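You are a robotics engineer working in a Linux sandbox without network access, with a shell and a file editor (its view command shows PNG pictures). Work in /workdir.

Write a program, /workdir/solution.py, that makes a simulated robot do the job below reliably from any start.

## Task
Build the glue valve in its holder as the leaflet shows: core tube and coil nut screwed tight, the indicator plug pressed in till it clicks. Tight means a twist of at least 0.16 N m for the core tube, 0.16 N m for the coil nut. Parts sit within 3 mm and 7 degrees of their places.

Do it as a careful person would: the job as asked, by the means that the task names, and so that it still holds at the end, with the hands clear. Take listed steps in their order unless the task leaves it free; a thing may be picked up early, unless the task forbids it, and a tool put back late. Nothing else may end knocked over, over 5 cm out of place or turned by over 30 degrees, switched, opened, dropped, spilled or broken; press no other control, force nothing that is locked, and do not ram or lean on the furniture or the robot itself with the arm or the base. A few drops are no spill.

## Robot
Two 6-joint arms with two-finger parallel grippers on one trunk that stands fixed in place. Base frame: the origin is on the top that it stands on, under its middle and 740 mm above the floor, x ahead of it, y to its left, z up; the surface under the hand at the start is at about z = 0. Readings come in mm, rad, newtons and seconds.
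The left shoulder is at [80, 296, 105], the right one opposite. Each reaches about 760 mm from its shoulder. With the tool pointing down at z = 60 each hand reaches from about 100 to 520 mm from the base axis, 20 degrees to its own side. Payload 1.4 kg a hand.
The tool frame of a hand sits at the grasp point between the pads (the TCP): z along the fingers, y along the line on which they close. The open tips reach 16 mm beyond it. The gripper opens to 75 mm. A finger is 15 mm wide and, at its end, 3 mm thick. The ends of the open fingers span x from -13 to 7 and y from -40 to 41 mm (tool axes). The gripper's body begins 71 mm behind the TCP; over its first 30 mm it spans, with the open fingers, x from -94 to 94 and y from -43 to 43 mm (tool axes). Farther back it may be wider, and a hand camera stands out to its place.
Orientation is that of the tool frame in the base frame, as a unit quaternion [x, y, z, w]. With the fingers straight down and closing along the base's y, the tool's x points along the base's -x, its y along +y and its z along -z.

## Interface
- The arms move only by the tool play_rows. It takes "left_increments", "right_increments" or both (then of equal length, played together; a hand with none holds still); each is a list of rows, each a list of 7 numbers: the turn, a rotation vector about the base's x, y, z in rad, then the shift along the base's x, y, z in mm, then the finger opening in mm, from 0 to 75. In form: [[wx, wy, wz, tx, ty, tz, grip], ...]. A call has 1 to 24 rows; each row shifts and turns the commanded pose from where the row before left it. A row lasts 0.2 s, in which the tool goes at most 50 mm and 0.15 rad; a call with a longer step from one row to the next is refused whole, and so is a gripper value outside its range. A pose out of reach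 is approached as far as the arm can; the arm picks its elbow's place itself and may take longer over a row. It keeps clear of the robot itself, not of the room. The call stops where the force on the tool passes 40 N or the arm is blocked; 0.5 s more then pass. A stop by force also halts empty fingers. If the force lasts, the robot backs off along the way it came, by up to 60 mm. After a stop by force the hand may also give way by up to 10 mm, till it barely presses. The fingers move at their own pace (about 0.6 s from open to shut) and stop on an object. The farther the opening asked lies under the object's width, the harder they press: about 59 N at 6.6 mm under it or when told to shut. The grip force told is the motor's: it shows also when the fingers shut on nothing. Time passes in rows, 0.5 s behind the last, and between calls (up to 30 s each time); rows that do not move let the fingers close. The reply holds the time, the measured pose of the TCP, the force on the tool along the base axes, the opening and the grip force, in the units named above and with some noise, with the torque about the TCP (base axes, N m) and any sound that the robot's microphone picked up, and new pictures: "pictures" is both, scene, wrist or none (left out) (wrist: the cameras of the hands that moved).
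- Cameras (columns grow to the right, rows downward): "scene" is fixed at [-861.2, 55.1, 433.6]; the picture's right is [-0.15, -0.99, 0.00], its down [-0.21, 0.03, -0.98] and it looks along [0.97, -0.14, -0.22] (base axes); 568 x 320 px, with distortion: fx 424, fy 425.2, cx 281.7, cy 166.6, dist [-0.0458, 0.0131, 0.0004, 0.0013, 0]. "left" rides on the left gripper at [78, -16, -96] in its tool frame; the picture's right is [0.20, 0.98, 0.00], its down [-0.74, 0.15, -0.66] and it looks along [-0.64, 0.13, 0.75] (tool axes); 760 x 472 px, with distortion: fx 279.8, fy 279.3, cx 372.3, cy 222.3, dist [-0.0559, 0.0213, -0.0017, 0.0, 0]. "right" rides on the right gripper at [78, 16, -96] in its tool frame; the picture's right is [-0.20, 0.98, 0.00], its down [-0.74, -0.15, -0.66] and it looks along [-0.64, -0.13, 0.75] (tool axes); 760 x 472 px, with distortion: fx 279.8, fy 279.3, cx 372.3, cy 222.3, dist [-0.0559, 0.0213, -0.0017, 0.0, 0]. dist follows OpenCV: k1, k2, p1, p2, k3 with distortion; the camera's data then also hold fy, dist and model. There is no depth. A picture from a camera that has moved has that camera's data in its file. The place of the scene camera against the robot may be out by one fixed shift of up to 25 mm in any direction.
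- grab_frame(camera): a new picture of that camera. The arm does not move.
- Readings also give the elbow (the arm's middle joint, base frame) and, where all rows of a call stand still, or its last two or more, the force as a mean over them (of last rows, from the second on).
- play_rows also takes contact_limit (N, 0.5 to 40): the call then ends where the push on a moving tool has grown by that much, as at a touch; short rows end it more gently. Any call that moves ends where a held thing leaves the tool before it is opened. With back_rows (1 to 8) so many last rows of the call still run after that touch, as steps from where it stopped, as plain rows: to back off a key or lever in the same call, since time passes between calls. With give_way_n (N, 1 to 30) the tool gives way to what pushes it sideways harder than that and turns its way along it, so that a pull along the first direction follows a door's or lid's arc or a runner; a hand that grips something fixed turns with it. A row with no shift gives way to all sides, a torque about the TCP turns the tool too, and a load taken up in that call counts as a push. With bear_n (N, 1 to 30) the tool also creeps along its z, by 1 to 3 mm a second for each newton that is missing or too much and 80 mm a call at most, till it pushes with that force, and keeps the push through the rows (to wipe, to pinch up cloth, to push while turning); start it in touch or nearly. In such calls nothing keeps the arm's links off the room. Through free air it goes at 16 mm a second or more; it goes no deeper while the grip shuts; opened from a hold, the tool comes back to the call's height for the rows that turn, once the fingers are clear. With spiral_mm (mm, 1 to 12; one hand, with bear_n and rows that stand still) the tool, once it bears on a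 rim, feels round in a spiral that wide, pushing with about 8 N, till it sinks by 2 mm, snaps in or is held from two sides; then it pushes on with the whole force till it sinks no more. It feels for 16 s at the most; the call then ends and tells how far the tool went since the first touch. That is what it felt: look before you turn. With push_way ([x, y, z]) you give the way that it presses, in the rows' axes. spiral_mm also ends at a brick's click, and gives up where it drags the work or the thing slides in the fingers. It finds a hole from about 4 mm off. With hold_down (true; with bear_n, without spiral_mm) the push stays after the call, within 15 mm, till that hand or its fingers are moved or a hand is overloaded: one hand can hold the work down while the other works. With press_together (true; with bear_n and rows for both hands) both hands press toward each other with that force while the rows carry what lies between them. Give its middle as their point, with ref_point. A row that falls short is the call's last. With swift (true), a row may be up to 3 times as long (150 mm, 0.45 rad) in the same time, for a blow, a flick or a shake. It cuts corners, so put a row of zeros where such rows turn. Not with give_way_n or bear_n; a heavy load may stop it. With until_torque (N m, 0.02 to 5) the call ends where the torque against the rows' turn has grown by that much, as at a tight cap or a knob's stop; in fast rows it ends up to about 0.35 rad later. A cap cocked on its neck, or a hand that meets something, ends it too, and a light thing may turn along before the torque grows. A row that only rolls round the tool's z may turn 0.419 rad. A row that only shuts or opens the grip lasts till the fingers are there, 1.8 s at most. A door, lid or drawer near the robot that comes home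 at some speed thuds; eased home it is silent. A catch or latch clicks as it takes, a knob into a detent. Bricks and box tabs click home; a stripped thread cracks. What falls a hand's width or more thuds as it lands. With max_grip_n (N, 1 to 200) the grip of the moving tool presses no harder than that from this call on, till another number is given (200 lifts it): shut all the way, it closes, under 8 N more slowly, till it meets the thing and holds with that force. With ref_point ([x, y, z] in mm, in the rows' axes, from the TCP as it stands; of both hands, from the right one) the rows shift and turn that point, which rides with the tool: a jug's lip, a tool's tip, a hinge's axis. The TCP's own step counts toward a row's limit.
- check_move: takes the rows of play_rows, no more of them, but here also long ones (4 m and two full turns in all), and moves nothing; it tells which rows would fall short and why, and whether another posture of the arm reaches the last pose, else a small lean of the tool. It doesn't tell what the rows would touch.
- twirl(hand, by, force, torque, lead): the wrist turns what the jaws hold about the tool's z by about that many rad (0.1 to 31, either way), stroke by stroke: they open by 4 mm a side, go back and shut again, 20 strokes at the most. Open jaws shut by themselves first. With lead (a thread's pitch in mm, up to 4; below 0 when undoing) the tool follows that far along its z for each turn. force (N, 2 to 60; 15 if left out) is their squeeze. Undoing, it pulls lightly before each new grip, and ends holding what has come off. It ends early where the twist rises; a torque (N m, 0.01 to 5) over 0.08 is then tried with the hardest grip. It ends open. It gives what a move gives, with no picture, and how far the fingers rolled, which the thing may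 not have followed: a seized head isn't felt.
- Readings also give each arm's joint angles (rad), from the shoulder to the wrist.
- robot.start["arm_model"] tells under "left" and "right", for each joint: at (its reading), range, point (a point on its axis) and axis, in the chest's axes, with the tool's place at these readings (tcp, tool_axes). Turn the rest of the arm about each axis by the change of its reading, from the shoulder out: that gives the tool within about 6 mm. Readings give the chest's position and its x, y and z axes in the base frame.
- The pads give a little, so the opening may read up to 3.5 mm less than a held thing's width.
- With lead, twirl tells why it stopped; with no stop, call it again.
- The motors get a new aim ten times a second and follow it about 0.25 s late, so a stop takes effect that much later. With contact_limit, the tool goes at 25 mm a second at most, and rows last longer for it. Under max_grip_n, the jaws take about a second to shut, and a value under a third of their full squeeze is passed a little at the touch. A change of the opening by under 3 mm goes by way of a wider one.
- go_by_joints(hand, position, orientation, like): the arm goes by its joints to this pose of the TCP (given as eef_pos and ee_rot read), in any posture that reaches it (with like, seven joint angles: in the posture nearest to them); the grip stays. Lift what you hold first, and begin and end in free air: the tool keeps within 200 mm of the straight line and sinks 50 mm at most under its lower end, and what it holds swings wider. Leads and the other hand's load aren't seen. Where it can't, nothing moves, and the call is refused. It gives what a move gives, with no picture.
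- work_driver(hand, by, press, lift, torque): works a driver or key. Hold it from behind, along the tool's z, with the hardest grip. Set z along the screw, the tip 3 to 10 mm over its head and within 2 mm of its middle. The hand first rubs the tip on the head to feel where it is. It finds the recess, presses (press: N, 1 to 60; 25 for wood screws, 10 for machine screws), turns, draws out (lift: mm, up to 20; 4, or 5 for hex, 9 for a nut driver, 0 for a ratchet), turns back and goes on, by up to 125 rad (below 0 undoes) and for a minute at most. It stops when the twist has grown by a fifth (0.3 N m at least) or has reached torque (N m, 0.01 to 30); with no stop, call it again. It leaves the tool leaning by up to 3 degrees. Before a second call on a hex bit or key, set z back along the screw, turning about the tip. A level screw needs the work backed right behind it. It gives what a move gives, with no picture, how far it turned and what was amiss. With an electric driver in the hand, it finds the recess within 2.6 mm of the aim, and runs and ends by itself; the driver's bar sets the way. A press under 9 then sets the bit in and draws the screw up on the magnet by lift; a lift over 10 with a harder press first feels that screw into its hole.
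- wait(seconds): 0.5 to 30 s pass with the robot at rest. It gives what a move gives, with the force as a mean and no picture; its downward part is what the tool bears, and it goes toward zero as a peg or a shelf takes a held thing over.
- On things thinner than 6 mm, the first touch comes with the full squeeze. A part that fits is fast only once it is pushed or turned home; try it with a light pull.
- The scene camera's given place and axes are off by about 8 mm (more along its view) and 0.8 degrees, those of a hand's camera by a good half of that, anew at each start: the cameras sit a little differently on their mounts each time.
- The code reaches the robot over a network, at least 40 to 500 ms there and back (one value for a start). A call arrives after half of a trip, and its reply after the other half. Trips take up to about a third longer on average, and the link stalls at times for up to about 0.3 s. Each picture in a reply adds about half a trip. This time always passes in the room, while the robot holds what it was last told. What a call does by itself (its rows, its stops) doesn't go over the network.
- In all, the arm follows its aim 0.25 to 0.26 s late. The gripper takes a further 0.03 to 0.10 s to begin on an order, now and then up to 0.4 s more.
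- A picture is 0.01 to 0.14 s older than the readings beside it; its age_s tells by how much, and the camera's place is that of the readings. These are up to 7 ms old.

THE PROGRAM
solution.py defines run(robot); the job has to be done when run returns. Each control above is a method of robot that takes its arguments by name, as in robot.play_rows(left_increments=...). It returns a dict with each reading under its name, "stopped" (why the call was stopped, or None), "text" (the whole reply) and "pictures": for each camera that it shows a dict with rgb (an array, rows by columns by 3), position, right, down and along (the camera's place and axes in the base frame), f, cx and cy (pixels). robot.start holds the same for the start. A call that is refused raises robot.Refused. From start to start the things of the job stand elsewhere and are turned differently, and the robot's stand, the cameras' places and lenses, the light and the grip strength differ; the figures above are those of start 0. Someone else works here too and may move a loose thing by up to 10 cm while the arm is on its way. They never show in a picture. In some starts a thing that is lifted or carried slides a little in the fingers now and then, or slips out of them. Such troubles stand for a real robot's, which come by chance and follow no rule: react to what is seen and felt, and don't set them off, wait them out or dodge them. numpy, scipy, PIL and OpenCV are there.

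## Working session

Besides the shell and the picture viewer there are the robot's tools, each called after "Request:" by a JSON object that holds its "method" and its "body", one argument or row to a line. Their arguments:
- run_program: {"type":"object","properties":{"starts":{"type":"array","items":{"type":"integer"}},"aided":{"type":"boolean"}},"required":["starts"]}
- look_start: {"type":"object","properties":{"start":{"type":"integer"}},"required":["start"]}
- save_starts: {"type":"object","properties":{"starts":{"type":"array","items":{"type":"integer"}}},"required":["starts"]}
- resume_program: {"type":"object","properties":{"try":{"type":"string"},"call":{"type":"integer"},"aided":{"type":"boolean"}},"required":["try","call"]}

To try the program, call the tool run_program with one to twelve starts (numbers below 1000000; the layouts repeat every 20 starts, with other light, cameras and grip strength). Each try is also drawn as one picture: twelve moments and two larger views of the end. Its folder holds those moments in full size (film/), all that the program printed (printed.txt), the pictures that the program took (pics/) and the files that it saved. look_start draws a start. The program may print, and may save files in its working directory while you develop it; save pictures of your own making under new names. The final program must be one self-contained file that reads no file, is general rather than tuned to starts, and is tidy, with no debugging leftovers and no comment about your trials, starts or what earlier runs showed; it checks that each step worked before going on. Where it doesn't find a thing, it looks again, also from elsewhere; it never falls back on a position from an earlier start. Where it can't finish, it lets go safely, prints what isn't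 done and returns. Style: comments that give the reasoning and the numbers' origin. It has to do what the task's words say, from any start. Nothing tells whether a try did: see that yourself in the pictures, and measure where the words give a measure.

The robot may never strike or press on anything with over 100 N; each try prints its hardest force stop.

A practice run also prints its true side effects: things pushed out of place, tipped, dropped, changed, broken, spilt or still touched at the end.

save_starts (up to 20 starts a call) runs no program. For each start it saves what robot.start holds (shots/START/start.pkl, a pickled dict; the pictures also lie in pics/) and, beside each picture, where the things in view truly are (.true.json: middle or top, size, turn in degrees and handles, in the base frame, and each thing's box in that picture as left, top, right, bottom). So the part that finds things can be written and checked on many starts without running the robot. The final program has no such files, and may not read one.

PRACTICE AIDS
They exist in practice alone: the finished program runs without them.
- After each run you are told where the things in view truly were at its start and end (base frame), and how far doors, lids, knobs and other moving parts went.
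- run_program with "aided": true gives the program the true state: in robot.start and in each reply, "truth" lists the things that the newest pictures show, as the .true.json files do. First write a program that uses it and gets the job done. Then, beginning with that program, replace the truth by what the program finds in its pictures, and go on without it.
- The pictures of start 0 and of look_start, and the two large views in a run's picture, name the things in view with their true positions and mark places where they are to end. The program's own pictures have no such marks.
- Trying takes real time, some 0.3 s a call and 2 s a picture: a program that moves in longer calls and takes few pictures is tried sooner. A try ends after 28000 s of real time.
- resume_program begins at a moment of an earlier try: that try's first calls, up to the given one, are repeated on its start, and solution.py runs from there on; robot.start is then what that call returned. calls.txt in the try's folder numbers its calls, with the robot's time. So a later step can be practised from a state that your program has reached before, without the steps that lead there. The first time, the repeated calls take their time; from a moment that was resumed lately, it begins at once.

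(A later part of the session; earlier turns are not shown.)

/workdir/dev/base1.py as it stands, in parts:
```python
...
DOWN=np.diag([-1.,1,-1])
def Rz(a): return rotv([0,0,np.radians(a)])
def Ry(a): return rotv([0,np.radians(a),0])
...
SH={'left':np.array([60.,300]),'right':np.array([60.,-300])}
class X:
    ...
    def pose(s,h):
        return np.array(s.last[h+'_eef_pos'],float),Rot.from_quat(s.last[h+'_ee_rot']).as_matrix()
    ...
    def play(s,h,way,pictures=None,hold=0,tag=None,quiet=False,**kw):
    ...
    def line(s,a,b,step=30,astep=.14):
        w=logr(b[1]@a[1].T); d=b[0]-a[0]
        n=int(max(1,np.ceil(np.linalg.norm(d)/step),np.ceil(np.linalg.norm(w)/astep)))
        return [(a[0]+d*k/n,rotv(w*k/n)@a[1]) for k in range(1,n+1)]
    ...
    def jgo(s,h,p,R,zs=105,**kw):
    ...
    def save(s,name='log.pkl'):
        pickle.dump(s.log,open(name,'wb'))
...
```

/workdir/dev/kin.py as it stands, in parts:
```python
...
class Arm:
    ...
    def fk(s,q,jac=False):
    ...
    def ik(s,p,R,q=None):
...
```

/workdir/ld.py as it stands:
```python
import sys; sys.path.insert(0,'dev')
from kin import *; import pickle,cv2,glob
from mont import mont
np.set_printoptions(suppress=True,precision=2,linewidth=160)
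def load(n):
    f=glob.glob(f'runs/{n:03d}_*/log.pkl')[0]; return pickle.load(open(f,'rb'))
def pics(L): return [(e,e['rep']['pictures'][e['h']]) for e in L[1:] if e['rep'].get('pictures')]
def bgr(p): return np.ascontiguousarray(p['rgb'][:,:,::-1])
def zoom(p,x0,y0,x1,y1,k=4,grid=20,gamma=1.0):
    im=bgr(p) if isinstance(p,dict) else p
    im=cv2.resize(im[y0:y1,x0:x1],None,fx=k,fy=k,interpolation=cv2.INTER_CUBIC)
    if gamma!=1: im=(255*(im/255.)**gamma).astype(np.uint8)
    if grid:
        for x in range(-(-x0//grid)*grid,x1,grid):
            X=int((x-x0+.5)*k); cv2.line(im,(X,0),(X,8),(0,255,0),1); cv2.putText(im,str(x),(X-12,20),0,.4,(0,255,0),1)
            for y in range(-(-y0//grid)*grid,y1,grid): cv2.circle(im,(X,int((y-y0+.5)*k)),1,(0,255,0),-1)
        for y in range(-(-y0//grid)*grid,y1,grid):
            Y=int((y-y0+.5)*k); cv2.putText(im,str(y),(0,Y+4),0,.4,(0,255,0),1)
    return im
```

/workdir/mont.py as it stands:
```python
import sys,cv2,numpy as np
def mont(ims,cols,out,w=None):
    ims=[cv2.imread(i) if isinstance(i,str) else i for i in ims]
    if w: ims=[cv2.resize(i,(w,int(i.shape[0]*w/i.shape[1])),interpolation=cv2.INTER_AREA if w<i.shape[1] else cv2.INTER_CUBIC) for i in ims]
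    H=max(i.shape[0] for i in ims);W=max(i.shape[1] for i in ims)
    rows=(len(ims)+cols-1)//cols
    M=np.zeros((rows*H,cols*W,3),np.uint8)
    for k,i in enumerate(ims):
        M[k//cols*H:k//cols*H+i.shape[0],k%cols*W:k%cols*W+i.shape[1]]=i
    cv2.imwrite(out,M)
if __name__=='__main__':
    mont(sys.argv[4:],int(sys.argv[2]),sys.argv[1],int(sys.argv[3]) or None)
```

View /workdir/v/a.png

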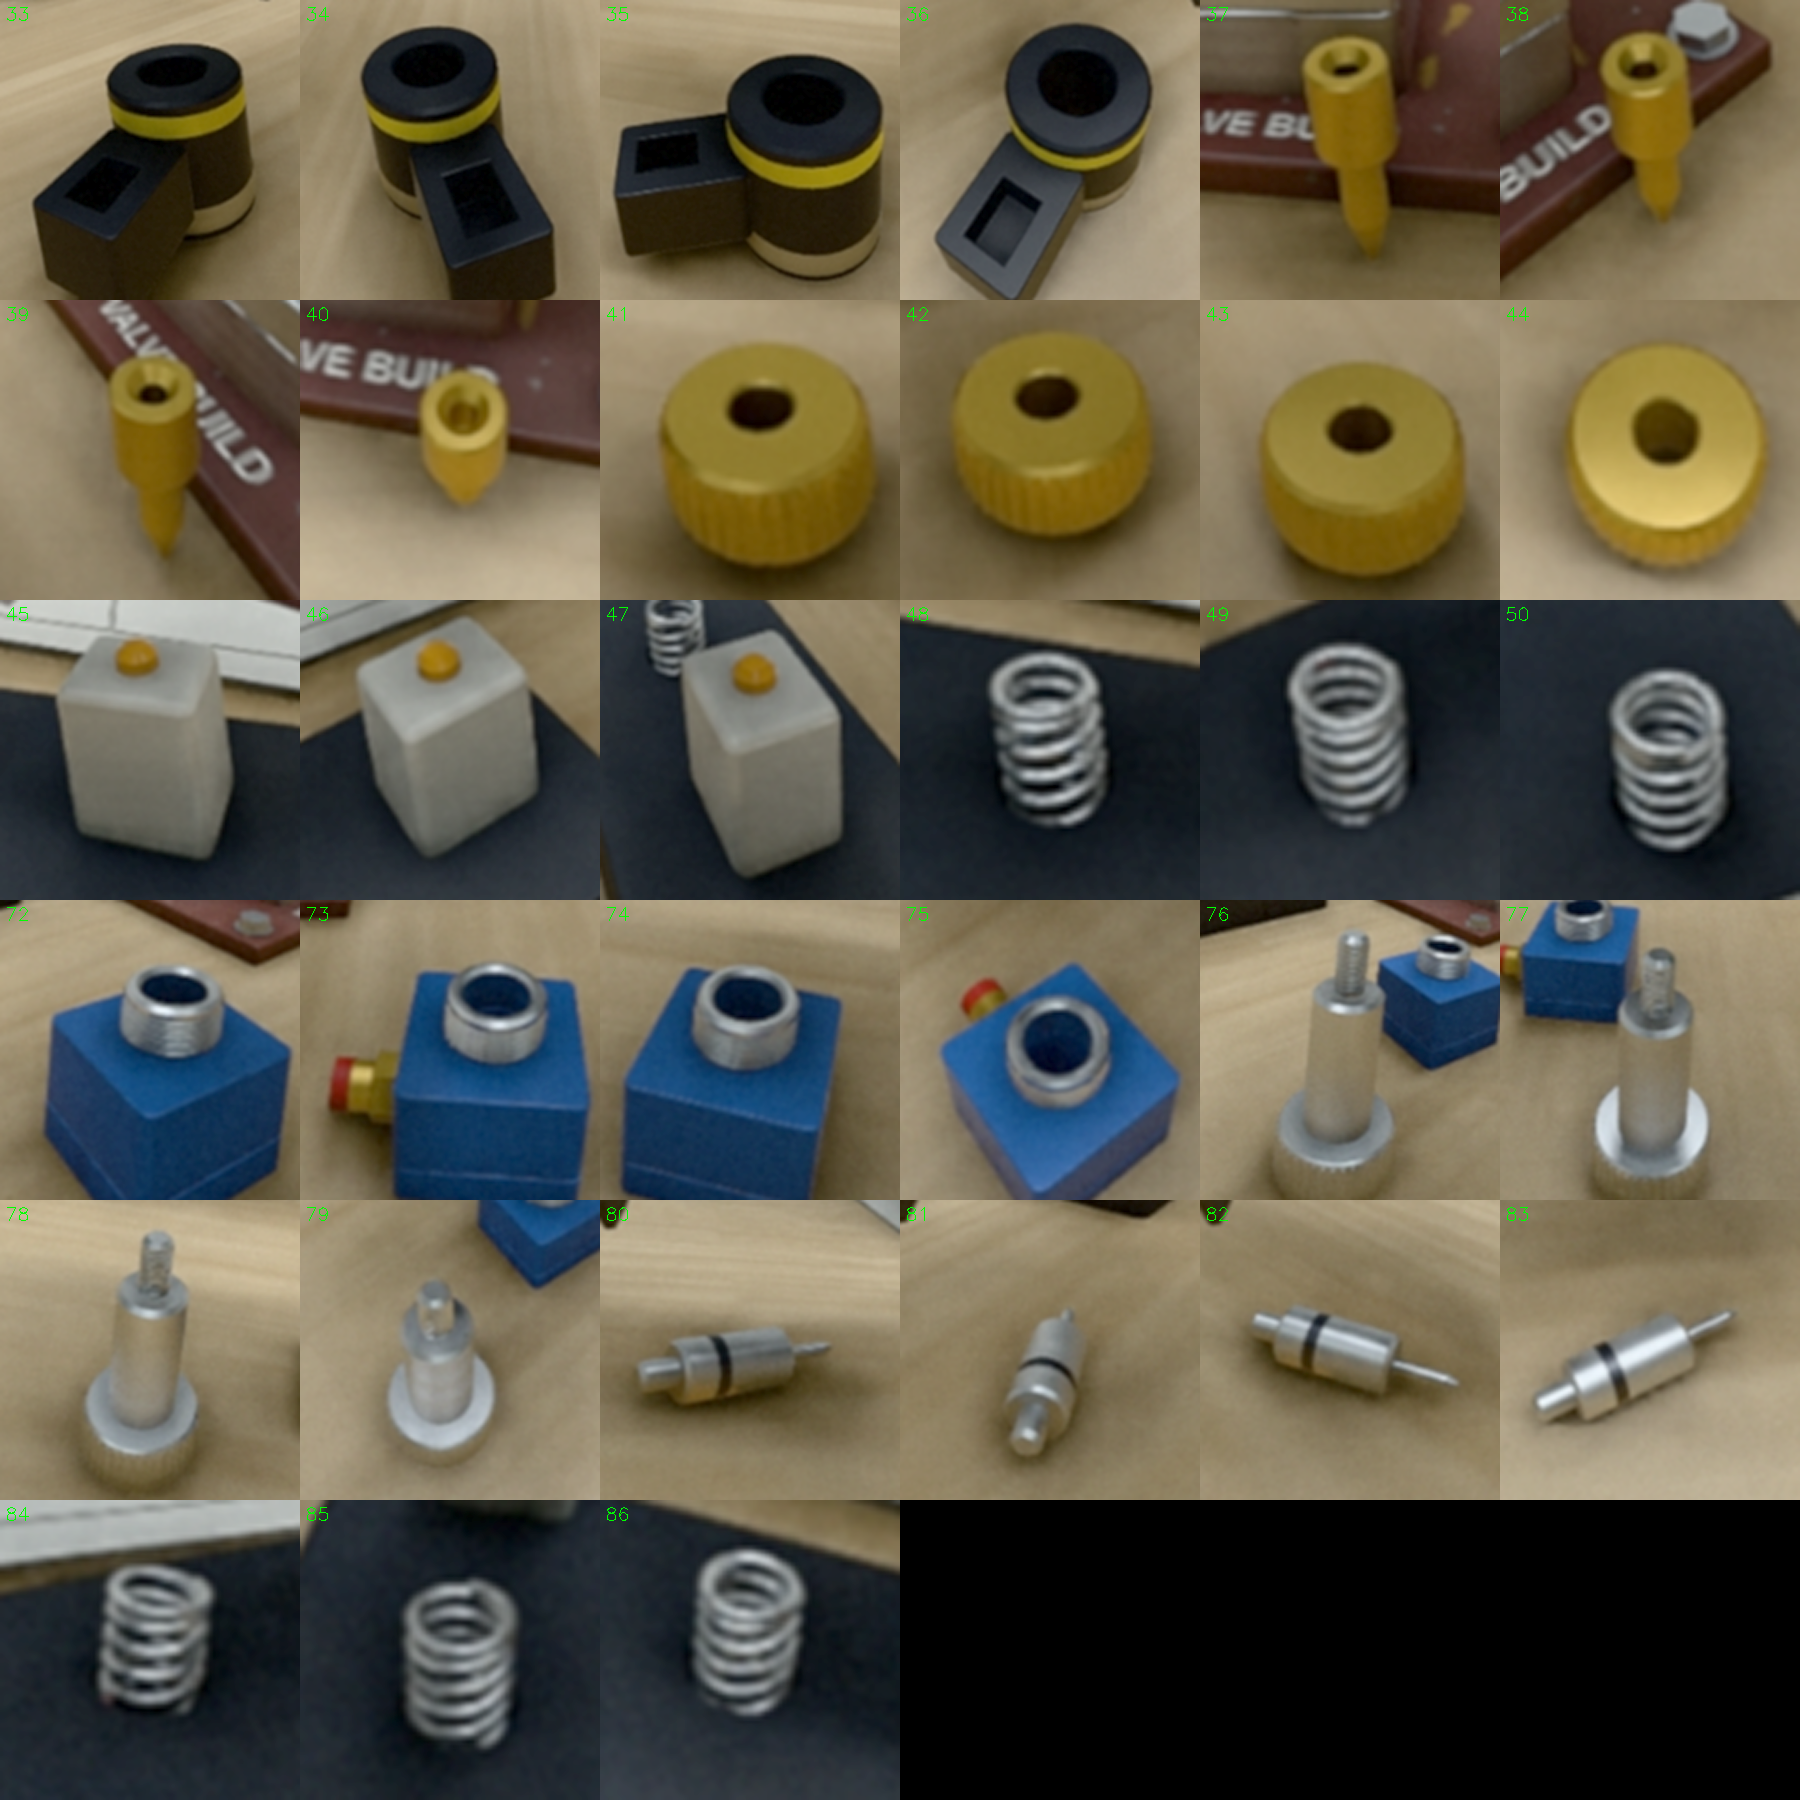

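```bash
cd /workdir && cat dev/kin.py dev/base1.py > solution.py; cat >> solution.py <<'E'
def run(robot):
    x=X(robot); h='right'; A=x.arm[h]
    for p,R in [([370,-172,110],Rz(22)@DOWN),([250,-330,50],Rz(50)@Ry(-20)@DOWN)]:
        x.jgo(h,p,R,hold=1,tag='go')
        q0=A.ik(np.array(p,float),R)
        for step,n,hold in[(.1,24,0),(.35,10,1)]:
            seq=list(np.arange(1,n+1)*step); seq+=list(seq[-1]-np.arange(1,2*n+1)*step); seq+=list(seq[-1]+np.arange(1,n+1)*step)
            for s in seq:
                x.play(h,x.line(x.cmd[h],A.fk(q0+np.radians(s)*np.array([1,1,1,-1,1,1]))),hold=hold,tag='st',quiet=True)
        for k in range(4):
            x.last=robot.wait(seconds=2); x.log.append(dict(h=h,cmd=x.cmd[h],tag='wait',rep=x.last))
    x.save()
E
```

```text
(no output)
```

Request:
{"method": "run_program", "body": {
  "starts": [1]
}}

```text
start 1: the program ran to its end; ended at 332 s after 282 calls; force stops 0; side effects: none; picture: runs/006_start1/film.png
truly, at the start (base frame, mm): valve body middle [300.0, -29.0, 18.0], turned -7.0 degrees; brass nozzle middle [322.0, -193.0, 17.0], turned -150.0 degrees; armature needle middle [388.0, 204.0, 6.0], turned -157.0 degrees; return spring middle [444.0, -7.0, 33.0], turned -88.0 degrees; round coil middle [396.0, -423.0, 18.0], turned -64.0 degrees; core tube middle [267.0, 41.0, 33.0], turned 31.0 degrees; coil nut middle [270.0, -185.0, 8.0], turned -136.0 degrees; indicator plug middle [446.0, -51.0, 39.0], turned -88.0 degrees; leaflet middle [613.0, -111.0, 133.0], turned -93.0 degrees; shim carton middle [680.0, 250.0, 26.0], turned -90.0 degrees; valve parts block middle [443.0, 15.0, 15.0], turned -88.0 degrees
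truly, at the end (base frame, mm): valve body middle [300.0, -29.0, 18.0], turned -7.0 degrees; brass nozzle middle [322.0, -193.0, 17.0], turned -150.0 degrees; armature needle middle [388.0, 204.0, 6.0], turned -157.0 degrees; return spring middle [444.0, -7.0, 33.0], turned -88.0 degrees; round coil middle [396.0, -423.0, 18.0], turned -64.0 degrees; core tube middle [267.0, 41.0, 33.0], turned 31.0 degrees; coil nut middle [270.0, -185.0, 8.0], turned -136.0 degrees; indicator plug middle [446.0, -51.0, 39.0], turned -88.0 degrees; shim carton middle [680.0, 250.0, 26.0], turned -90.0 degrees; valve parts block middle [443.0, 15.0, 15.0], turned -88.0 degrees; leaflet middle [613.0, -111.0, 133.0], turned -93.0 degrees
go right cmd [ 370. -172.  110.] err [ 0.1  3.9 -2.8] [0.37 1.12 0.01] F [3.4, 1.8, 0.5] None t 2.1 1
go right cmd [ 250. -330.   50.] err [-0.5 -1.1  5.4] [-0.62  0.31 -0.49] F [0.3, 0.5, 0.5] None t 169.0 99
```

```bash
cd /workdir && cat >> ld.py <<'E'
def plot(curves,w=500,h=300,title='',lim=None):
    im=np.full((h,w,3),255,np.uint8); X=np.concatenate([c[0] for c in curves]); Y=np.concatenate([c[1] for c in curves])
    x0,x1,y0,y1=X.min(),X.max()+1e-9,Y.min(),Y.max()+1e-9
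    if lim: y0,y1=lim
    f=lambda x,y:np.c_[40+(np.array(x)-x0)/(x1-x0)*(w-50),h-20-(np.array(y)-y0)/(y1-y0)*(h-40)].astype(np.int32)
    for y in np.linspace(y0,y1,5): p=f([x0,x1],[y,y]); cv2.line(im,tuple(p[0]),tuple(p[1]),(220,220,220)); cv2.putText(im,f'{y:.2f}',(0,p[0,1]),0,.35,(0,0,0))
    for x in np.linspace(x0,x1,5): p=f([x],[y0]); cv2.putText(im,f'{x:.1f}',(p[0,0]-15,h-5),0,.35,(0,0,0))
    for c,col in zip(curves,[(255,0,0),(0,0,255),(0,150,0),(0,150,200),(150,0,150),(0,0,0)]*3):
        p=f(*c); cv2.polylines(im,[p],False,col,1,cv2.LINE_AA); [cv2.circle(im,tuple(q),1,col,-1) for q in p]
    cv2.putText(im,title,(60,14),0,.5,(0,0,0)); return im
E
python3 -c "
from ld import *
L=load(6); st=L[0]['rep']; A=Arm(st['arm_model']['right'],np.array(st['chest position']))
Q=np.degrees([A.ik(np.array(e['rep']['right_eef_pos']),Rot.from_quat(e['rep']['right_ee_rot']).as_matrix()) for e in L[1:]]); C=np.degrees([A.ik(*e['cmd']) for e in L[1:]])
Q=np.degrees([np.array(e['rep']['right_joint angles'])[J] for e in L[1:]])
n=len(Q)//2
mont([plot([(C[a:b,j]-C[k,j],C[a:b,j]-Q[a:b,j]) for a,b,k in[(0,97,0),(96,n,0),(n,n+97,n),(n+96,2*n,n)]],title=str(j)) for j in range(6)],3,'v/a.png')
print(Q[-6:]); print(L[-1]['rep']['time_s'],len(L))
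"
```

```text
[[-13.58 -21.49 136.19  54.89  71.39 -62.62]
 [-13.58 -20.91 136.48  54.72  71.51 -62.62]
 [-13.58 -20.91 136.48  54.72  71.51 -62.51]
 [-13.58 -20.91 136.59  54.72  71.51 -62.51]
 [-13.58 -20.8  136.59  54.72  71.51 -62.51]
 [-13.58 -20.8  136.71  54.72  71.51 -62.51]]
332.0 283
```

View /workdir/v/a.png

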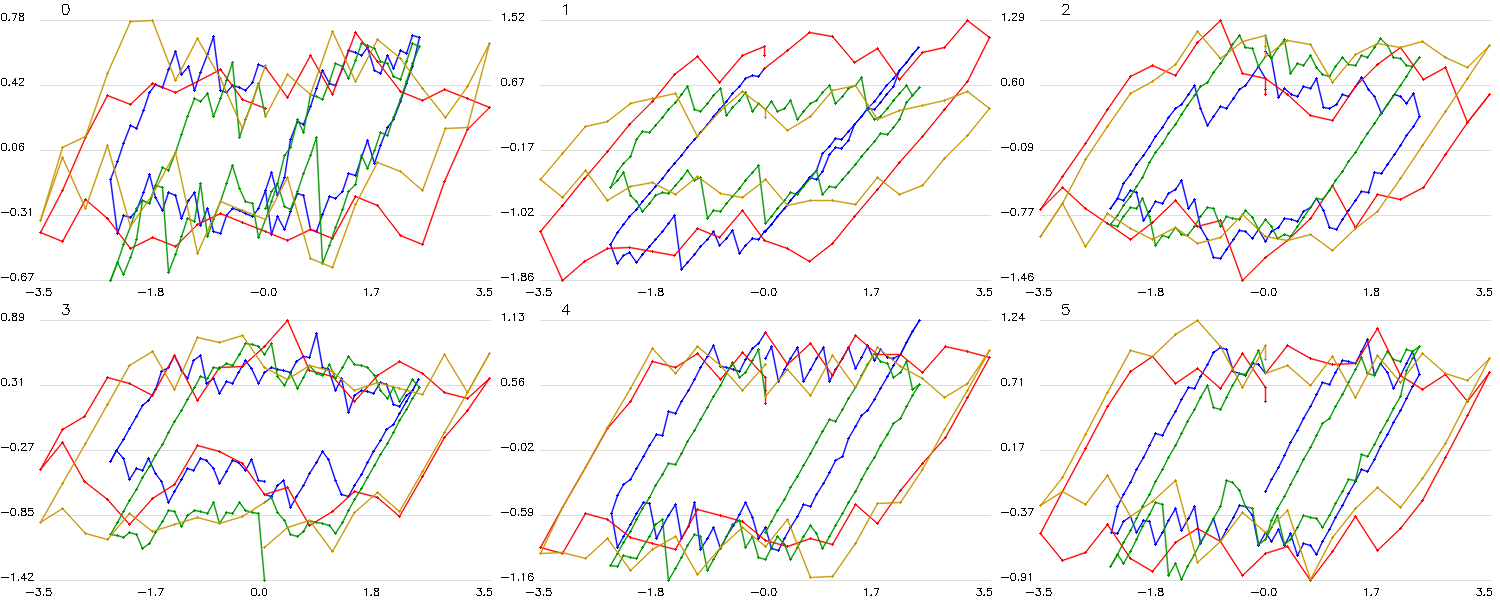

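```bash
cd /workdir && cat dev/kin.py dev/base1.py > solution.py; cat >> solution.py <<'E'
def run(robot):
    x=X(robot); h='right'; A=x.arm[h]; rng=np.random.default_rng(0)
    LAG=np.radians([.42,1.2,.85,.65,.8,.8])
    p,R=np.array([370.,-172,110]),Rz(22)@DOWN
    x.jgo(h,p,R,hold=1,tag='go')
    def qnow(): return A.ik(*x.pose(h))
    for k in range(70):
        q=qnow(); a=rng.uniform(.9,2.2,6)*rng.choice([-1,1],6)
        if k%2==0: way=[A.fk(q+a*LAG),A.fk(q)]
        else: way=[A.fk(q+a*LAG*.8),A.fk(q+a*LAG*.8),A.fk(q)]
        x.play(h,way,tag=('pulse',k%2,a,q),quiet=True)
    for k in range(16):
        q=qnow(); a=rng.uniform(.3,1.,6)*rng.choice([-1,1],6)
        x.play(h,[A.fk(q+a*LAG)],tag=('creep0',a,q),quiet=True)
        for i in range(2):
            x.last=robot.wait(seconds=2); x.log.append(dict(h=h,cmd=x.cmd[h],tag=('creep',a,q),rep=x.last))
    print(time.time()-x.t0)
    x.save()
E
```

```text
(no output)
```

Request:
{"method": "run_program", "body": {
  "starts": [1],
  "aided": true
}}

```text
start 1: the program ran to its end; ended at 205 s after 119 calls; force stops 0; side effects: none; picture: runs/007_start1/film.png
truly, at the start (base frame, mm): valve body middle [300.0, -29.0, 18.0], turned -7.0 degrees; brass nozzle middle [322.0, -193.0, 17.0], turned -150.0 degrees; armature needle middle [388.0, 204.0, 6.0], turned -157.0 degrees; return spring middle [444.0, -7.0, 33.0], turned -88.0 degrees; round coil middle [396.0, -423.0, 18.0], turned -64.0 degrees; core tube middle [267.0, 41.0, 33.0], turned 31.0 degrees; coil nut middle [270.0, -185.0, 8.0], turned -136.0 degrees; indicator plug middle [446.0, -51.0, 39.0], turned -88.0 degrees; leaflet middle [613.0, -111.0, 133.0], turned -93.0 degrees; shim carton middle [680.0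, 250.0, 26.0], turned -90.0 degrees; valve parts block middle [443.0, 15.0, 15.0], turned -88.0 degrees
truly, at the end (base frame, mm): valve body middle [300.0, -29.0, 18.0], turned -7.0 degrees; brass nozzle middle [322.0, -193.0, 17.0], turned -150.0 degrees; armature needle middle [388.0, 204.0, 6.0], turned -157.0 degrees; return spring middle [444.0, -7.0, 33.0], turned -88.0 degrees; round coil middle [396.0, -423.0, 18.0], turned -64.0 degrees; core tube middle [267.0, 41.0, 33.0], turned 31.0 degrees; coil nut middle [270.0, -185.0, 8.0], turned -136.0 degrees; indicator plug middle [446.0, -51.0, 39.0], turned -88.0 degrees; valve parts block middle [443.0, 15.0, 15.0], turned -88.0 degrees; leaflet middle [613.0, -111.0, 133.0], turned -93.0 degrees; shim carton middle [680.0, 250.0, 26.0], turned -90.0 degrees
go right cmd [ 370. -172.  110.] err [ 0.1  3.9 -2.8] [0.37 1.12 0.01] F [3.4, 1.8, 0.5] None t 2.1 1
108.6846182346344
```

```bash
cd /workdir && python3 -c "
from ld import *
L=load(7); st=L[0]['rep']; A=Arm(st['arm_model']['right'],np.array(st['chest position']))
Q=[A.ik(np.array(e['rep']['right_eef_pos']),Rot.from_quat(e['rep']['right_ee_rot']).as_matrix()) for e in L[1:]]
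D=[(e['tag'],q) for e,q in zip(L[1:],Q)]
ims=[]
for j in range(6):
    c=[]
    for m in(0,1):
        d=np.array(sorted((t[2][j]*(.8 if m else 1),np.degrees(q-t[3])[j]) for t,q in D if t[0]=='pulse' and t[1]==m)); c.append((d[:,0],d[:,1]))
    ims.append(plot(c,title='pulse %d'%j))
for j in range(6):
    c=[]
    for m in(0,1,2):
        d=np.array(sorted((t[1][j],np.degrees(q-t[2])[j]) for t,q in D[71+m::3])); c.append((d[:,0],d[:,1]))
    ims.append(plot(c,title='creep %d'%j))
mont(ims,3,'v/a.png')
"
```

```text
(no output)
```

View /workdir/v/a.png

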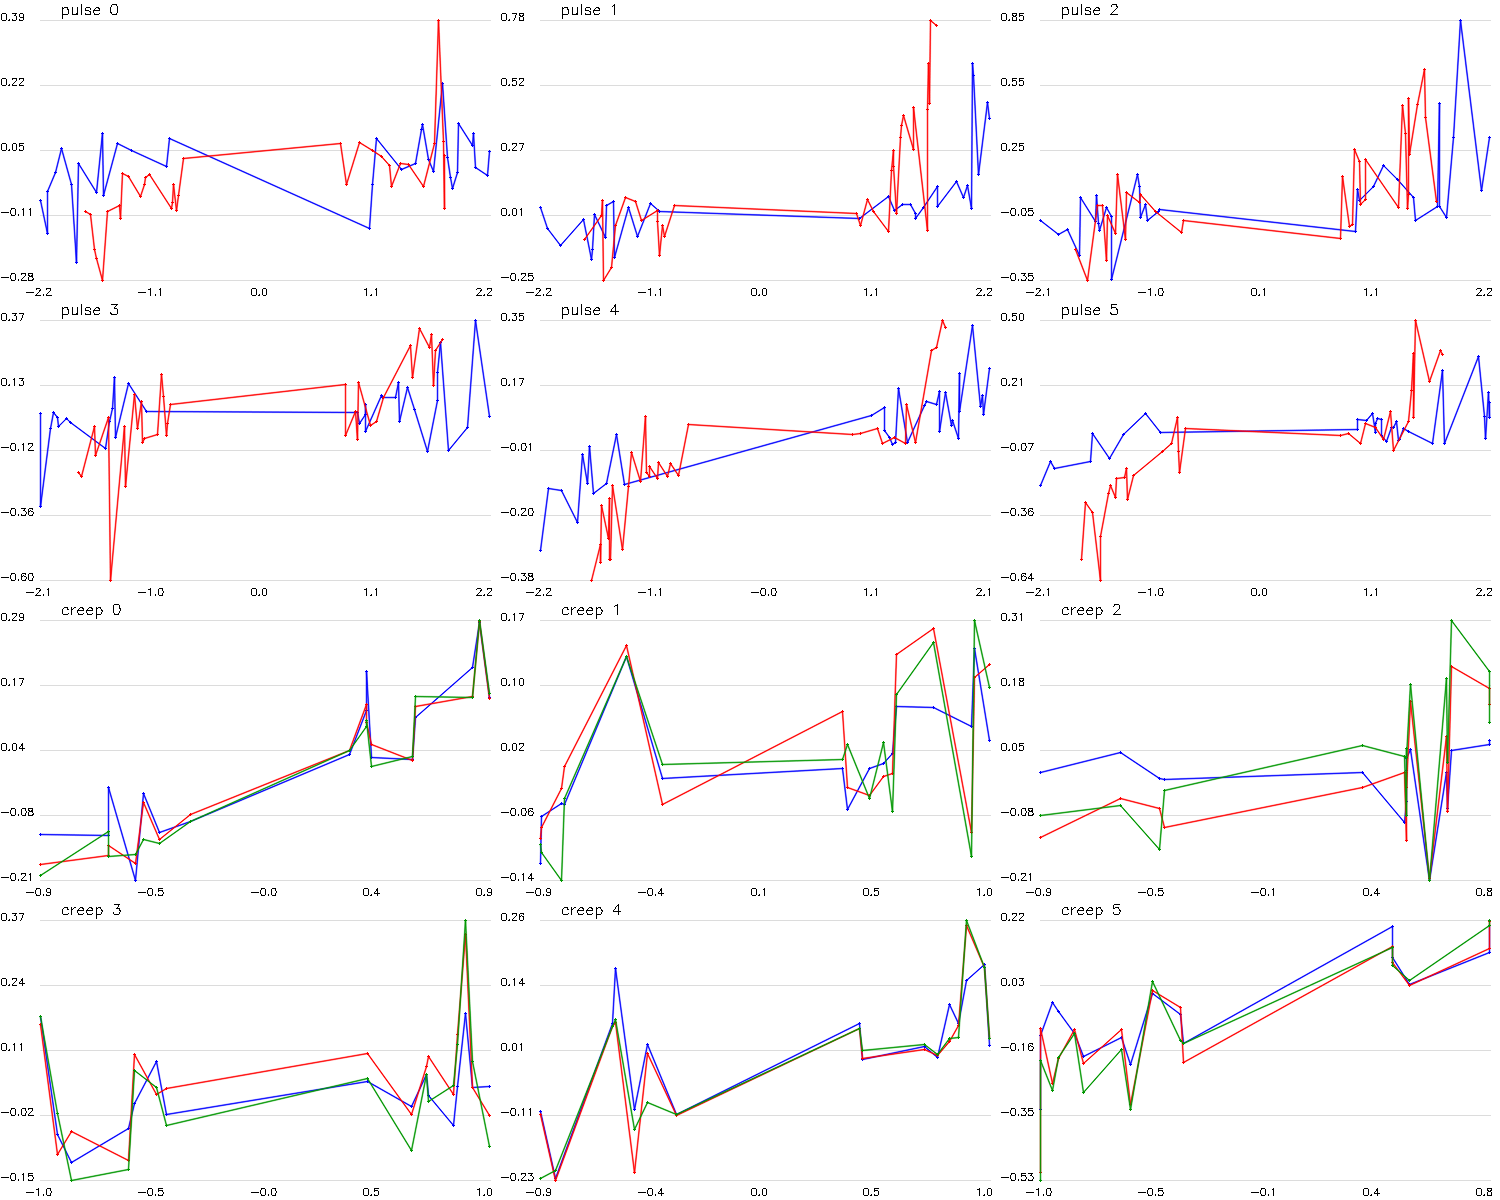

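```bash
cd /workdir
cat dev/kin.py dev/base1.py > solution.py; cat >> solution.py <<'E'
def at(h,az,r,z,pitch,roll=0):
    a=az if h=='right' else -az
    return np.r_[SH[h],z]+Rz(a)@[r,0,0],Rz(a)@Ry(-pitch)@Rz(roll)@DOWN
def run(robot):
    x=X(robot)
    for h in('left','right'): x.jgo(h,*at(h,0,190,160,3),quiet=True)
    for h in('right','left'):
        for a in[(-10,190,165,3),(25,190,165,3),(60,190,165,3),(60,250,235,22),(25,250,235,22),(-10,250,235,22)]:
            x.jgo(h,*at(h,*a),pictures='wrist',hold=1,tag='survey',quiet=True)
        x.jgo(h,*at(h,0,190,160,3),quiet=True)
    if abs(robot.start['left_eef_pos'][0]-397.6)<.05 and abs(robot.start['pictures']['scene']['position'][0]-141.5)<1:
        x.jgo('right',*at('right',55,230,150,0),quiet=True)
        for roll in(0,55,-35,110):
            x.jgo('right',*at('right',55,230,150,0,roll),quiet=True,tag='pose')
            x.jgo('left',*at('left',65,230,190,50),pictures='wrist',hold=1,tag='gripper')
    x.save()
E
```

```text
(no output)
```

Request:
{"method": "run_program", "body": {
  "starts": [0,1,2,3,4,5,6,7,8,9],
  "aided": true
}}

```text
start 0: the program ran to its end; ended at 37 s after 16 calls; force stops 0; side effects: none; picture: runs/008_start0/film.png
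truly, at the start (base frame, mm): valve body middle [449.0, -271.0, 18.0], turned -141.0 degrees; brass nozzle middle [158.0, -116.0, 17.0], turned -11.0 degrees; armature needle middle [200.0, -204.0, 6.0], turned 168.0 degrees; round coil middle [623.0, -324.0, 18.0], turned -17.0 degrees; core tube middle [265.0, -112.0, 33.0], turned -31.0 degrees; coil nut middle [377.0, 3.0, 8.0], turned 53.0 degrees; indicator plug middle [234.0, -53.0, 39.0], turned -32.0 degrees; shim carton middle [304.0, 375.0, 26.0], turned -45.0 degrees; valve parts block middle [177.0, -18.0, 15.0], turned -32.0 degrees; leaflet middle [568.0, 45.0, 133.0], turned -45.0 degrees
truly, at the end (base frame, mm): valve body middle [449.0, -271.0, 18.0], turned -141.0 degrees; brass nozzle middle [158.0, -116.0, 17.0], turned -11.0 degrees; armature needle middle [200.0, -204.0, 6.0], turned 168.0 degrees; round coil middle [623.0, -324.0, 18.0], turned -17.0 degrees; core tube middle [265.0, -112.0, 33.0], turned -31.0 degrees; coil nut middle [377.0, 3.0, 8.0], turned 53.0 degrees; indicator plug middle [234.0, -53.0, 39.0], turned -32.0 degrees; shim carton middle [304.0, 375.0, 26.0], turned -45.0 degrees; valve parts block middle [177.0, -18.0, 15.0], turned -32.0 degrees; leaflet middle [568.0, 45.0, 133.0], turned -45.0 degrees

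start 1: the program ran to its end; ended at 64 s after 25 calls; force stops 0; side effects: none; picture: runs/008_start1/film.png
truly, at the start (base frame, mm): valve body middle [300.0, -29.0, 18.0], turned -7.0 degrees; brass nozzle middle [322.0, -193.0, 17.0], turned -150.0 degrees; armature needle middle [388.0, 204.0, 6.0], turned -157.0 degrees; return spring middle [444.0, -7.0, 33.0], turned -88.0 degrees; round coil middle [396.0, -423.0, 18.0], turned -64.0 degrees; core tube middle [267.0, 41.0, 33.0], turned 31.0 degrees; coil nut middle [270.0, -185.0, 8.0], turned -136.0 degrees; indicator plug middle [446.0, -51.0, 39.0], turned -88.0 degrees; leaflet middle [613.0, -111.0, 133.0], turned -93.0 degrees; shim carton middle [680.0, 250.0, 26.0], turned -90.0 degrees; valve parts block middle [443.0, 15.0, 15.0], turned -88.0 degrees
truly, at the end (base frame, mm): valve body middle [300.0, -29.0, 18.0], turned -7.0 degrees; brass nozzle middle [322.0, -193.0, 17.0], turned -150.0 degrees; armature needle middle [388.0, 204.0, 6.0], turned -157.0 degrees; return spring middle [444.0, -7.0, 33.0], turned -88.0 degrees; round coil middle [396.0, -423.0, 18.0], turned -64.0 degrees; core tube middle [267.0, 41.0, 33.0], turned 31.0 degrees; coil nut middle [270.0, -185.0, 8.0], turned -136.0 degrees; indicator plug middle [446.0, -51.0, 39.0], turned -88.0 degrees; valve parts block middle [443.0, 15.0, 15.0], turned -88.0 degrees; leaflet middle [613.0, -111.0, 133.0], turned -93.0 degrees
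gripper left cmd [157.2  91.5 190. ] err [-1.5 -0.4  3.3] [ 0.58  0.15 -0.41] F [1.7, -0.1, 1.5] None t 45.8 37
gripper left cmd [157.2  91.5 190. ] err [-1.5 -0.4  2.9] [ 0.58  0.15 -0.41] F [1.2, -0.3, 1.6] None t 50.7 41
gripper left cmd [157.2  91.5 190. ] err [-1.6 -0.4  2.3] [ 0.63  0.13 -0.49] F [0.4, -0.8, 0.9] None t 56.3 44
gripper left cmd [157.2  91.5 190. ] err [-2.1 -0.4  1.8] [ 0.68  0.21 -0.52] F [1.0, -1.0, 1.6] None t 63.5 49

start 2: the program ran to its end; ended at 34 s after 16 calls; force stops 0; side effects: none; picture: runs/008_start2/film.png
truly, at the start (base frame, mm): valve body middle [281.0, 232.0, 18.0], turned -117.0 degrees; brass nozzle middle [377.0, 440.0, 17.0], turned 16.0 degrees; armature needle middle [316.0, 29.0, 6.0], turned 85.0 degrees; return spring middle [460.0, 344.0, 33.0], turned -99.0 degrees; round coil middle [408.0, -49.0, 18.0], turned 166.0 degrees; core tube middle [198.0, 145.0, 33.0], turned -53.0 degrees; coil nut middle [327.0, -13.0, 8.0], turned 8.0 degrees; indicator plug middle [453.0, 301.0, 39.0], turned -99.0 degrees; valve parts block middle [463.0, 366.0, 15.0], turned -99.0 degrees; clogged element middle [365.0, -510.0, 32.0], turned -90.0 degrees; leaflet middle [634.0, 130.0, 133.0], turned -90.0 degrees; grease tub middle [680.0, -200.0, 37.0], turned -90.0 degrees; shim carton middle [680.0, 550.0, 26.0], turned -90.0 degrees; filter cover middle [345.0, -710.0, 89.0], turned -90.0 degrees
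truly, at the end (base frame, mm): valve body middle [281.0, 232.0, 18.0], turned -117.0 degrees; brass nozzle middle [377.0, 440.0, 17.0], turned 16.0 degrees; armature needle middle [316.0, 29.0, 6.0], turned 85.0 degrees; return spring middle [460.0, 344.0, 33.0], turned -99.0 degrees; round coil middle [408.0, -49.0, 18.0], turned 166.0 degrees; core tube middle [198.0, 145.0, 33.0], turned -53.0 degrees; coil nut middle [327.0, -13.0, 8.0], turned 8.0 degrees; indicator plug middle [453.0, 301.0, 39.0], turned -99.0 degrees; valve parts block middle [463.0, 366.0, 15.0], turned -99.0 degrees; clogged element middle [365.0, -510.0, 32.0], turned -90.0 degrees; leaflet middle [634.0, 130.0, 133.0], turned -90.0 degrees; filter cover middle [345.0, -710.0, 89.0], turned -90.0 degrees

start 3: the program ran to its end; ended at 33 s after 16 calls; force stops 0; side effects: none; picture: runs/008_start3/film.png
truly, at the start (base frame, mm): brass nozzle middle [429.0, 301.0, 17.0], turned 76.0 degrees; armature needle middle [196.0, 200.0, 6.0], turned -93.0 degrees; return spring middle [349.0, 156.0, 33.0], turned -68.0 degrees; round coil middle [246.0, -193.0, 18.0], turned -158.0 degrees; core tube middle [420.0, -169.0, 33.0], turned -98.0 degrees; coil nut middle [309.0, -132.0, 8.0], turned -156.0 degrees; indicator plug middle [366.0, 115.0, 39.0], turned -68.0 degrees; valve parts block middle [341.0, 176.0, 15.0], turned -68.0 degrees; grease tub middle [630.0, -350.0, 37.0], turned -90.0 degrees; shim carton middle [630.0, 400.0, 26.0], turned -90.0 degrees; leaflet middle [569.0, -34.0, 133.0], turned -90.0 degrees; clogged element middle [315.0, -660.0, 32.0], turned -90.0 degrees
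truly, at the end (base frame, mm): brass nozzle middle [429.0, 301.0, 17.0], turned 76.0 degrees; return spring middle [349.0, 156.0, 33.0], turned -68.0 degrees; round coil middle [246.0, -193.0, 18.0], turned -158.0 degrees; core tube middle [420.0, -169.0, 33.0], turned -98.0 degrees; coil nut middle [309.0, -132.0, 8.0], turned -156.0 degrees; indicator plug middle [366.0, 115.0, 39.0], turned -68.0 degrees; valve parts block middle [341.0, 176.0, 15.0], turned -68.0 degrees; clogged element middle [315.0, -660.0, 32.0], turned -90.0 degrees; grease tub middle [630.0, -350.0, 37.0], turned -90.0 degrees; shim carton middle [630.0, 400.0, 26.0], turned -90.0 degrees; leaflet middle [569.0, -34.0, 133.0], turned -90.0 degrees

start 4: the program ran to its end; ended at 36 s after 16 calls; force stops 0; side effects: none; picture: runs/008_start4/film.png
truly, at the start (base frame, mm): valve body middle [429.0, 285.0, 18.0], turned 0.0 degrees; brass nozzle middle [496.0, 24.0, 17.0], turned 125.0 degrees; armature needle middle [285.0, -45.0, 6.0], turned -180.0 degrees; return spring middle [433.0, 111.0, 33.0], turned -86.0 degrees; round coil middle [245.0, -193.0, 18.0], turned -31.0 degrees; core tube middle [157.0, 73.0, 33.0], turned -34.0 degrees; coil nut middle [453.0, 8.0, 8.0], turned 152.0 degrees; indicator plug middle [436.0, 67.0, 39.0], turned -86.0 degrees; valve parts block middle [432.0, 133.0, 15.0], turned -86.0 degrees; shim carton middle [680.0, 350.0, 26.0], turned -90.0 degrees; grease tub middle [680.0, -400.0, 37.0], turned -90.0 degrees; leaflet middle [634.0, -70.0, 133.0], turned -90.0 degrees
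truly, at the end (base frame, mm): valve body middle [429.0, 285.0, 18.0], turned 0.0 degrees; brass nozzle middle [496.0, 24.0, 17.0], turned 125.0 degrees; armature needle middle [285.0, -45.0, 6.0], turned -180.0 degrees; return spring middle [433.0, 111.0, 33.0], turned -86.0 degrees; round coil middle [245.0, -193.0, 18.0], turned -31.0 degrees; core tube middle [157.0, 73.0, 33.0], turned -34.0 degrees; coil nut middle [453.0, 8.0, 8.0], turned 152.0 degrees; indicator plug middle [436.0, 67.0, 39.0], turned -86.0 degrees; valve parts block middle [432.0, 133.0, 15.0], turned -86.0 degrees; clogged element middle [365.0, -710.0, 32.0], turned -90.0 degrees; leaflet middle [634.0, -70.0, 133.0], turned -90.0 degrees; shim carton middle [680.0, 350.0, 26.0], turned -90.0 degrees

start 5: the program ran to its end; ended at 33 s after 16 calls; force stops 0; side effects: none; picture: runs/008_start5/film.png
truly, at the start (base frame, mm): valve body middle [306.0, 153.0, 18.0], turned -99.0 degrees; brass nozzle middle [449.0, 254.0, 17.0], turned -118.0 degrees; armature needle middle [331.0, -115.0, 6.0], turned 166.0 degrees; return spring middle [305.0, 270.0, 33.0], turned -100.0 degrees; round coil middle [319.0, -215.0, 18.0], turned 176.0 degrees; core tube middle [228.0, 29.0, 33.0], turned 43.0 degrees; indicator plug middle [298.0, 227.0, 39.0], turned -100.0 degrees; valve parts block middle [309.0, 292.0, 15.0], turned -100.0 degrees; grease tub middle [630.0, -300.0, 37.0], turned -90.0 degrees; shim carton middle [630.0, 450.0, 26.0], turned -90.0 degrees; leaflet middle [559.0, -17.0, 133.0], turned -90.0 degrees; clogged element middle [315.0, -610.0, 32.0], turned -90.0 degrees
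truly, at the end (base frame, mm): valve body middle [306.0, 153.0, 18.0], turned -99.0 degrees; brass nozzle middle [449.0, 254.0, 17.0], turned -118.0 degrees; armature needle middle [331.0, -115.0, 6.0], turned 166.0 degrees; return spring middle [305.0, 270.0, 33.0], turned -100.0 degrees; round coil middle [319.0, -215.0, 18.0], turned 176.0 degrees; core tube middle [228.0, 29.0, 33.0], turned 43.0 degrees; coil nut middle [204.0, -75.0, 8.0], turned 53.0 degrees; indicator plug middle [298.0, 227.0, 39.0], turned -100.0 degrees; valve parts block middle [309.0, 292.0, 15.0], turned -100.0 degrees; clogged element middle [315.0, -610.0, 32.0], turned -90.0 degrees; grease tub middle [630.0, -300.0, 37.0], turned -90.0 degrees; leaflet middle [559.0, -17.0, 133.0], turned -90.0 degrees; shim carton middle [630.0, 450.0, 26.0], turned -90.0 degrees

start 6: the program ran to its end; ended at 34 s after 16 calls; force stops 0; side effects: none; picture: runs/008_start6/film.png
truly, at the start (base frame, mm): valve body middle [173.0, 39.0, 18.0], turned -73.0 degrees; brass nozzle middle [375.0, 27.0, 17.0], turned 2.0 degrees; armature needle middle [458.0, -165.0, 11.0], turned 67.0 degrees; return spring middle [283.0, 75.0, 33.0], turned -33.0 degrees; round coil middle [450.0, -386.0, 18.0], turned -156.0 degrees; core tube middle [223.0, -165.0, 33.0], turned 152.0 degrees; coil nut middle [304.0, -65.0, 8.0], turned 9.0 degrees; indicator plug middle [320.0, 50.0, 39.0], turned -33.0 degrees; shim carton middle [304.0, 375.0, 26.0], turned -45.0 degrees; valve parts block middle [265.0, 87.0, 15.0], turned -33.0 degrees; leaflet middle [546.0, 57.0, 133.0], turned -46.0 degrees
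truly, at the end (base frame, mm): valve body middle [173.0, 39.0, 18.0], turned -73.0 degrees; brass nozzle middle [375.0, 27.0, 17.0], turned 2.0 degrees; return spring middle [283.0, 75.0, 33.0], turned -33.0 degrees; round coil middle [450.0, -386.0, 18.0], turned -156.0 degrees; core tube middle [223.0, -165.0, 33.0], turned 152.0 degrees; coil nut middle [304.0, -65.0, 8.0], turned 9.0 degrees; indicator plug middle [320.0, 50.0, 39.0], turned -33.0 degrees; shim carton middle [304.0, 375.0, 26.0], turned -45.0 degrees; valve parts block middle [265.0, 87.0, 15.0], turned -33.0 degrees; leaflet middle [546.0, 57.0, 133.0], turned -46.0 degrees

start 7: the program ran to its end; ended at 34 s after 16 calls; force stops 0; side effects: none; picture: runs/008_start7/film.png
truly, at the start (base frame, mm): valve body middle [247.0, 127.0, 18.0], turned 86.0 degrees; brass nozzle middle [422.0, 357.0, 17.0], turned 100.0 degrees; armature needle middle [459.0, -52.0, 6.0], turned -138.0 degrees; return spring middle [435.0, 167.0, 33.0], turned -54.0 degrees; round coil middle [407.0, -135.0, 18.0], turned -24.0 degrees; core tube middle [262.0, 36.0, 33.0], turned -157.0 degrees; coil nut middle [482.0, 54.0, 8.0], turned -162.0 degrees; indicator plug middle [461.0, 131.0, 39.0], turned -54.0 degrees; valve parts block middle [422.0, 185.0, 15.0], turned -54.0 degrees; grease tub middle [680.0, -300.0, 37.0], turned -90.0 degrees; clogged element middle [365.0, -610.0, 32.0], turned -90.0 degrees; shim carton middle [680.0, 450.0, 26.0], turned -90.0 degrees; leaflet middle [634.0, 30.0, 133.0], turned -90.0 degrees
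truly, at the end (base frame, mm): valve body middle [247.0, 127.0, 18.0], turned 86.0 degrees; brass nozzle middle [422.0, 357.0, 17.0], turned 100.0 degrees; armature needle middle [459.0, -52.0, 6.0], turned -138.0 degrees; return spring middle [435.0, 167.0, 33.0], turned -54.0 degrees; round coil middle [407.0, -135.0, 18.0], turned -24.0 degrees; core tube middle [262.0, 36.0, 33.0], turned -157.0 degrees; coil nut middle [482.0, 54.0, 8.0], turned -162.0 degrees; indicator plug middle [461.0, 131.0, 39.0], turned -54.0 degrees; valve parts block middle [422.0, 185.0, 15.0], turned -54.0 degrees; clogged element middle [365.0, -610.0, 32.0], turned -90.0 degrees; grease tub middle [680.0, -300.0, 37.0], turned -90.0 degrees

start 8: the program ran to its end; ended at 36 s after 16 calls; force stops 0; side effects: none; picture: runs/008_start8/film.png
truly, at the start (base frame, mm): valve body middle [249.0, 123.0, 18.0], turned -148.0 degrees; brass nozzle middle [223.0, 320.0, 17.0], turned -77.0 degrees; armature needle middle [243.0, 419.0, 6.0], turned -24.0 degrees; return spring middle [436.0, 374.0, 33.0], turned -53.0 degrees; round coil middle [334.0, -102.0, 18.0], turned -93.0 degrees; core tube middle [420.0, 239.0, 33.0], turned 140.0 degrees; coil nut middle [336.0, -16.0, 8.0], turned -177.0 degrees; indicator plug middle [463.0, 339.0, 39.0], turned -53.0 degrees; valve parts block middle [423.0, 392.0, 15.0], turned -53.0 degrees; clogged element middle [365.0, -510.0, 32.0], turned -90.0 degrees; leaflet middle [634.0, 130.0, 133.0], turned -90.0 degrees; grease tub middle [680.0, -200.0, 37.0], turned -90.0 degrees; shim carton middle [680.0, 550.0, 26.0], turned -90.0 degrees; filter cover middle [345.0, -710.0, 89.0], turned -90.0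 degrees
truly, at the end (base frame, mm): valve body middle [249.0, 123.0, 18.0], turned -148.0 degrees; brass nozzle middle [223.0, 320.0, 17.0], turned -77.0 degrees; armature needle middle [243.0, 419.0, 6.0], turned -24.0 degrees; return spring middle [436.0, 374.0, 33.0], turned -53.0 degrees; round coil middle [334.0, -102.0, 18.0], turned -93.0 degrees; core tube middle [420.0, 239.0, 33.0], turned 140.0 degrees; coil nut middle [336.0, -16.0, 8.0], turned -177.0 degrees; indicator plug middle [463.0, 339.0, 39.0], turned -53.0 degrees; valve parts block middle [423.0, 392.0, 15.0], turned -53.0 degrees; clogged element middle [365.0, -510.0, 32.0], turned -90.0 degrees; leaflet middle [634.0, 130.0, 133.0], turned -90.0 degrees; filter cover middle [345.0, -710.0, 89.0], turned -90.0 degrees

start 9: the program ran to its end; ended at 34 s after 16 calls; force stops 0; side effects: none; picture: runs/008_start9/film.png
truly, at the start (base frame, mm): valve body middle [548.0, 134.0, 18.0], turned 138.0 degrees; brass nozzle middle [347.0, -65.0, 17.0], turned -90.0 degrees; armature needle middle [430.0, -114.0, 8.0], turned 65.0 degrees; return spring middle [412.0, -6.0, 33.0], turned -81.0 degrees; round coil middle [457.0, -232.0, 18.0], turned -86.0 degrees; core tube middle [290.0, -235.0, 33.0], turned 51.0 degrees; coil nut middle [314.0, -2.0, 8.0], turned 46.0 degrees; indicator plug middle [418.0, -50.0, 39.0], turned -81.0 degrees; leaflet middle [607.0, -225.0, 133.0], turned -86.0 degrees; valve parts block middle [408.0, 15.0, 15.0], turned -81.0 degrees; shim carton middle [680.0, 250.0, 26.0], turned -90.0 degrees
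truly, at the end (base frame, mm): valve body middle [548.0, 134.0, 18.0], turned 138.0 degrees; brass nozzle middle [347.0, -65.0, 17.0], turned -90.0 degrees; armature needle middle [430.0, -114.0, 8.0], turned 65.0 degrees; return spring middle [412.0, -6.0, 33.0], turned -81.0 degrees; round coil middle [457.0, -232.0, 18.0], turned -86.0 degrees; core tube middle [290.0, -235.0, 33.0], turned 51.0 degrees; coil nut middle [314.0, -2.0, 8.0], turned 46.0 degrees; indicator plug middle [418.0, -50.0, 39.0], turned -81.0 degrees; valve parts block middle [408.0, 15.0, 15.0], turned -81.0 degrees; leaflet middle [607.0, -225.0, 133.0], turned -86.0 degrees; exchange valve middle [295.0, 720.0, 23.0], turned -90.0 degrees; shim carton middle [680.0, 250.0, 26.0], turned -90.0 degrees
```

```bash
cd /workdir; ls runs; df -h . | tail -1
```

```text
002_start1
003_start1
004_start1
005_start1
006_start1
007_start1
008_start0
008_start1
008_start2
008_start3
008_start4
008_start5
008_start6
008_start7
008_start8
008_start9
/dev/vda        252G  1.9G   80G   3% /
```

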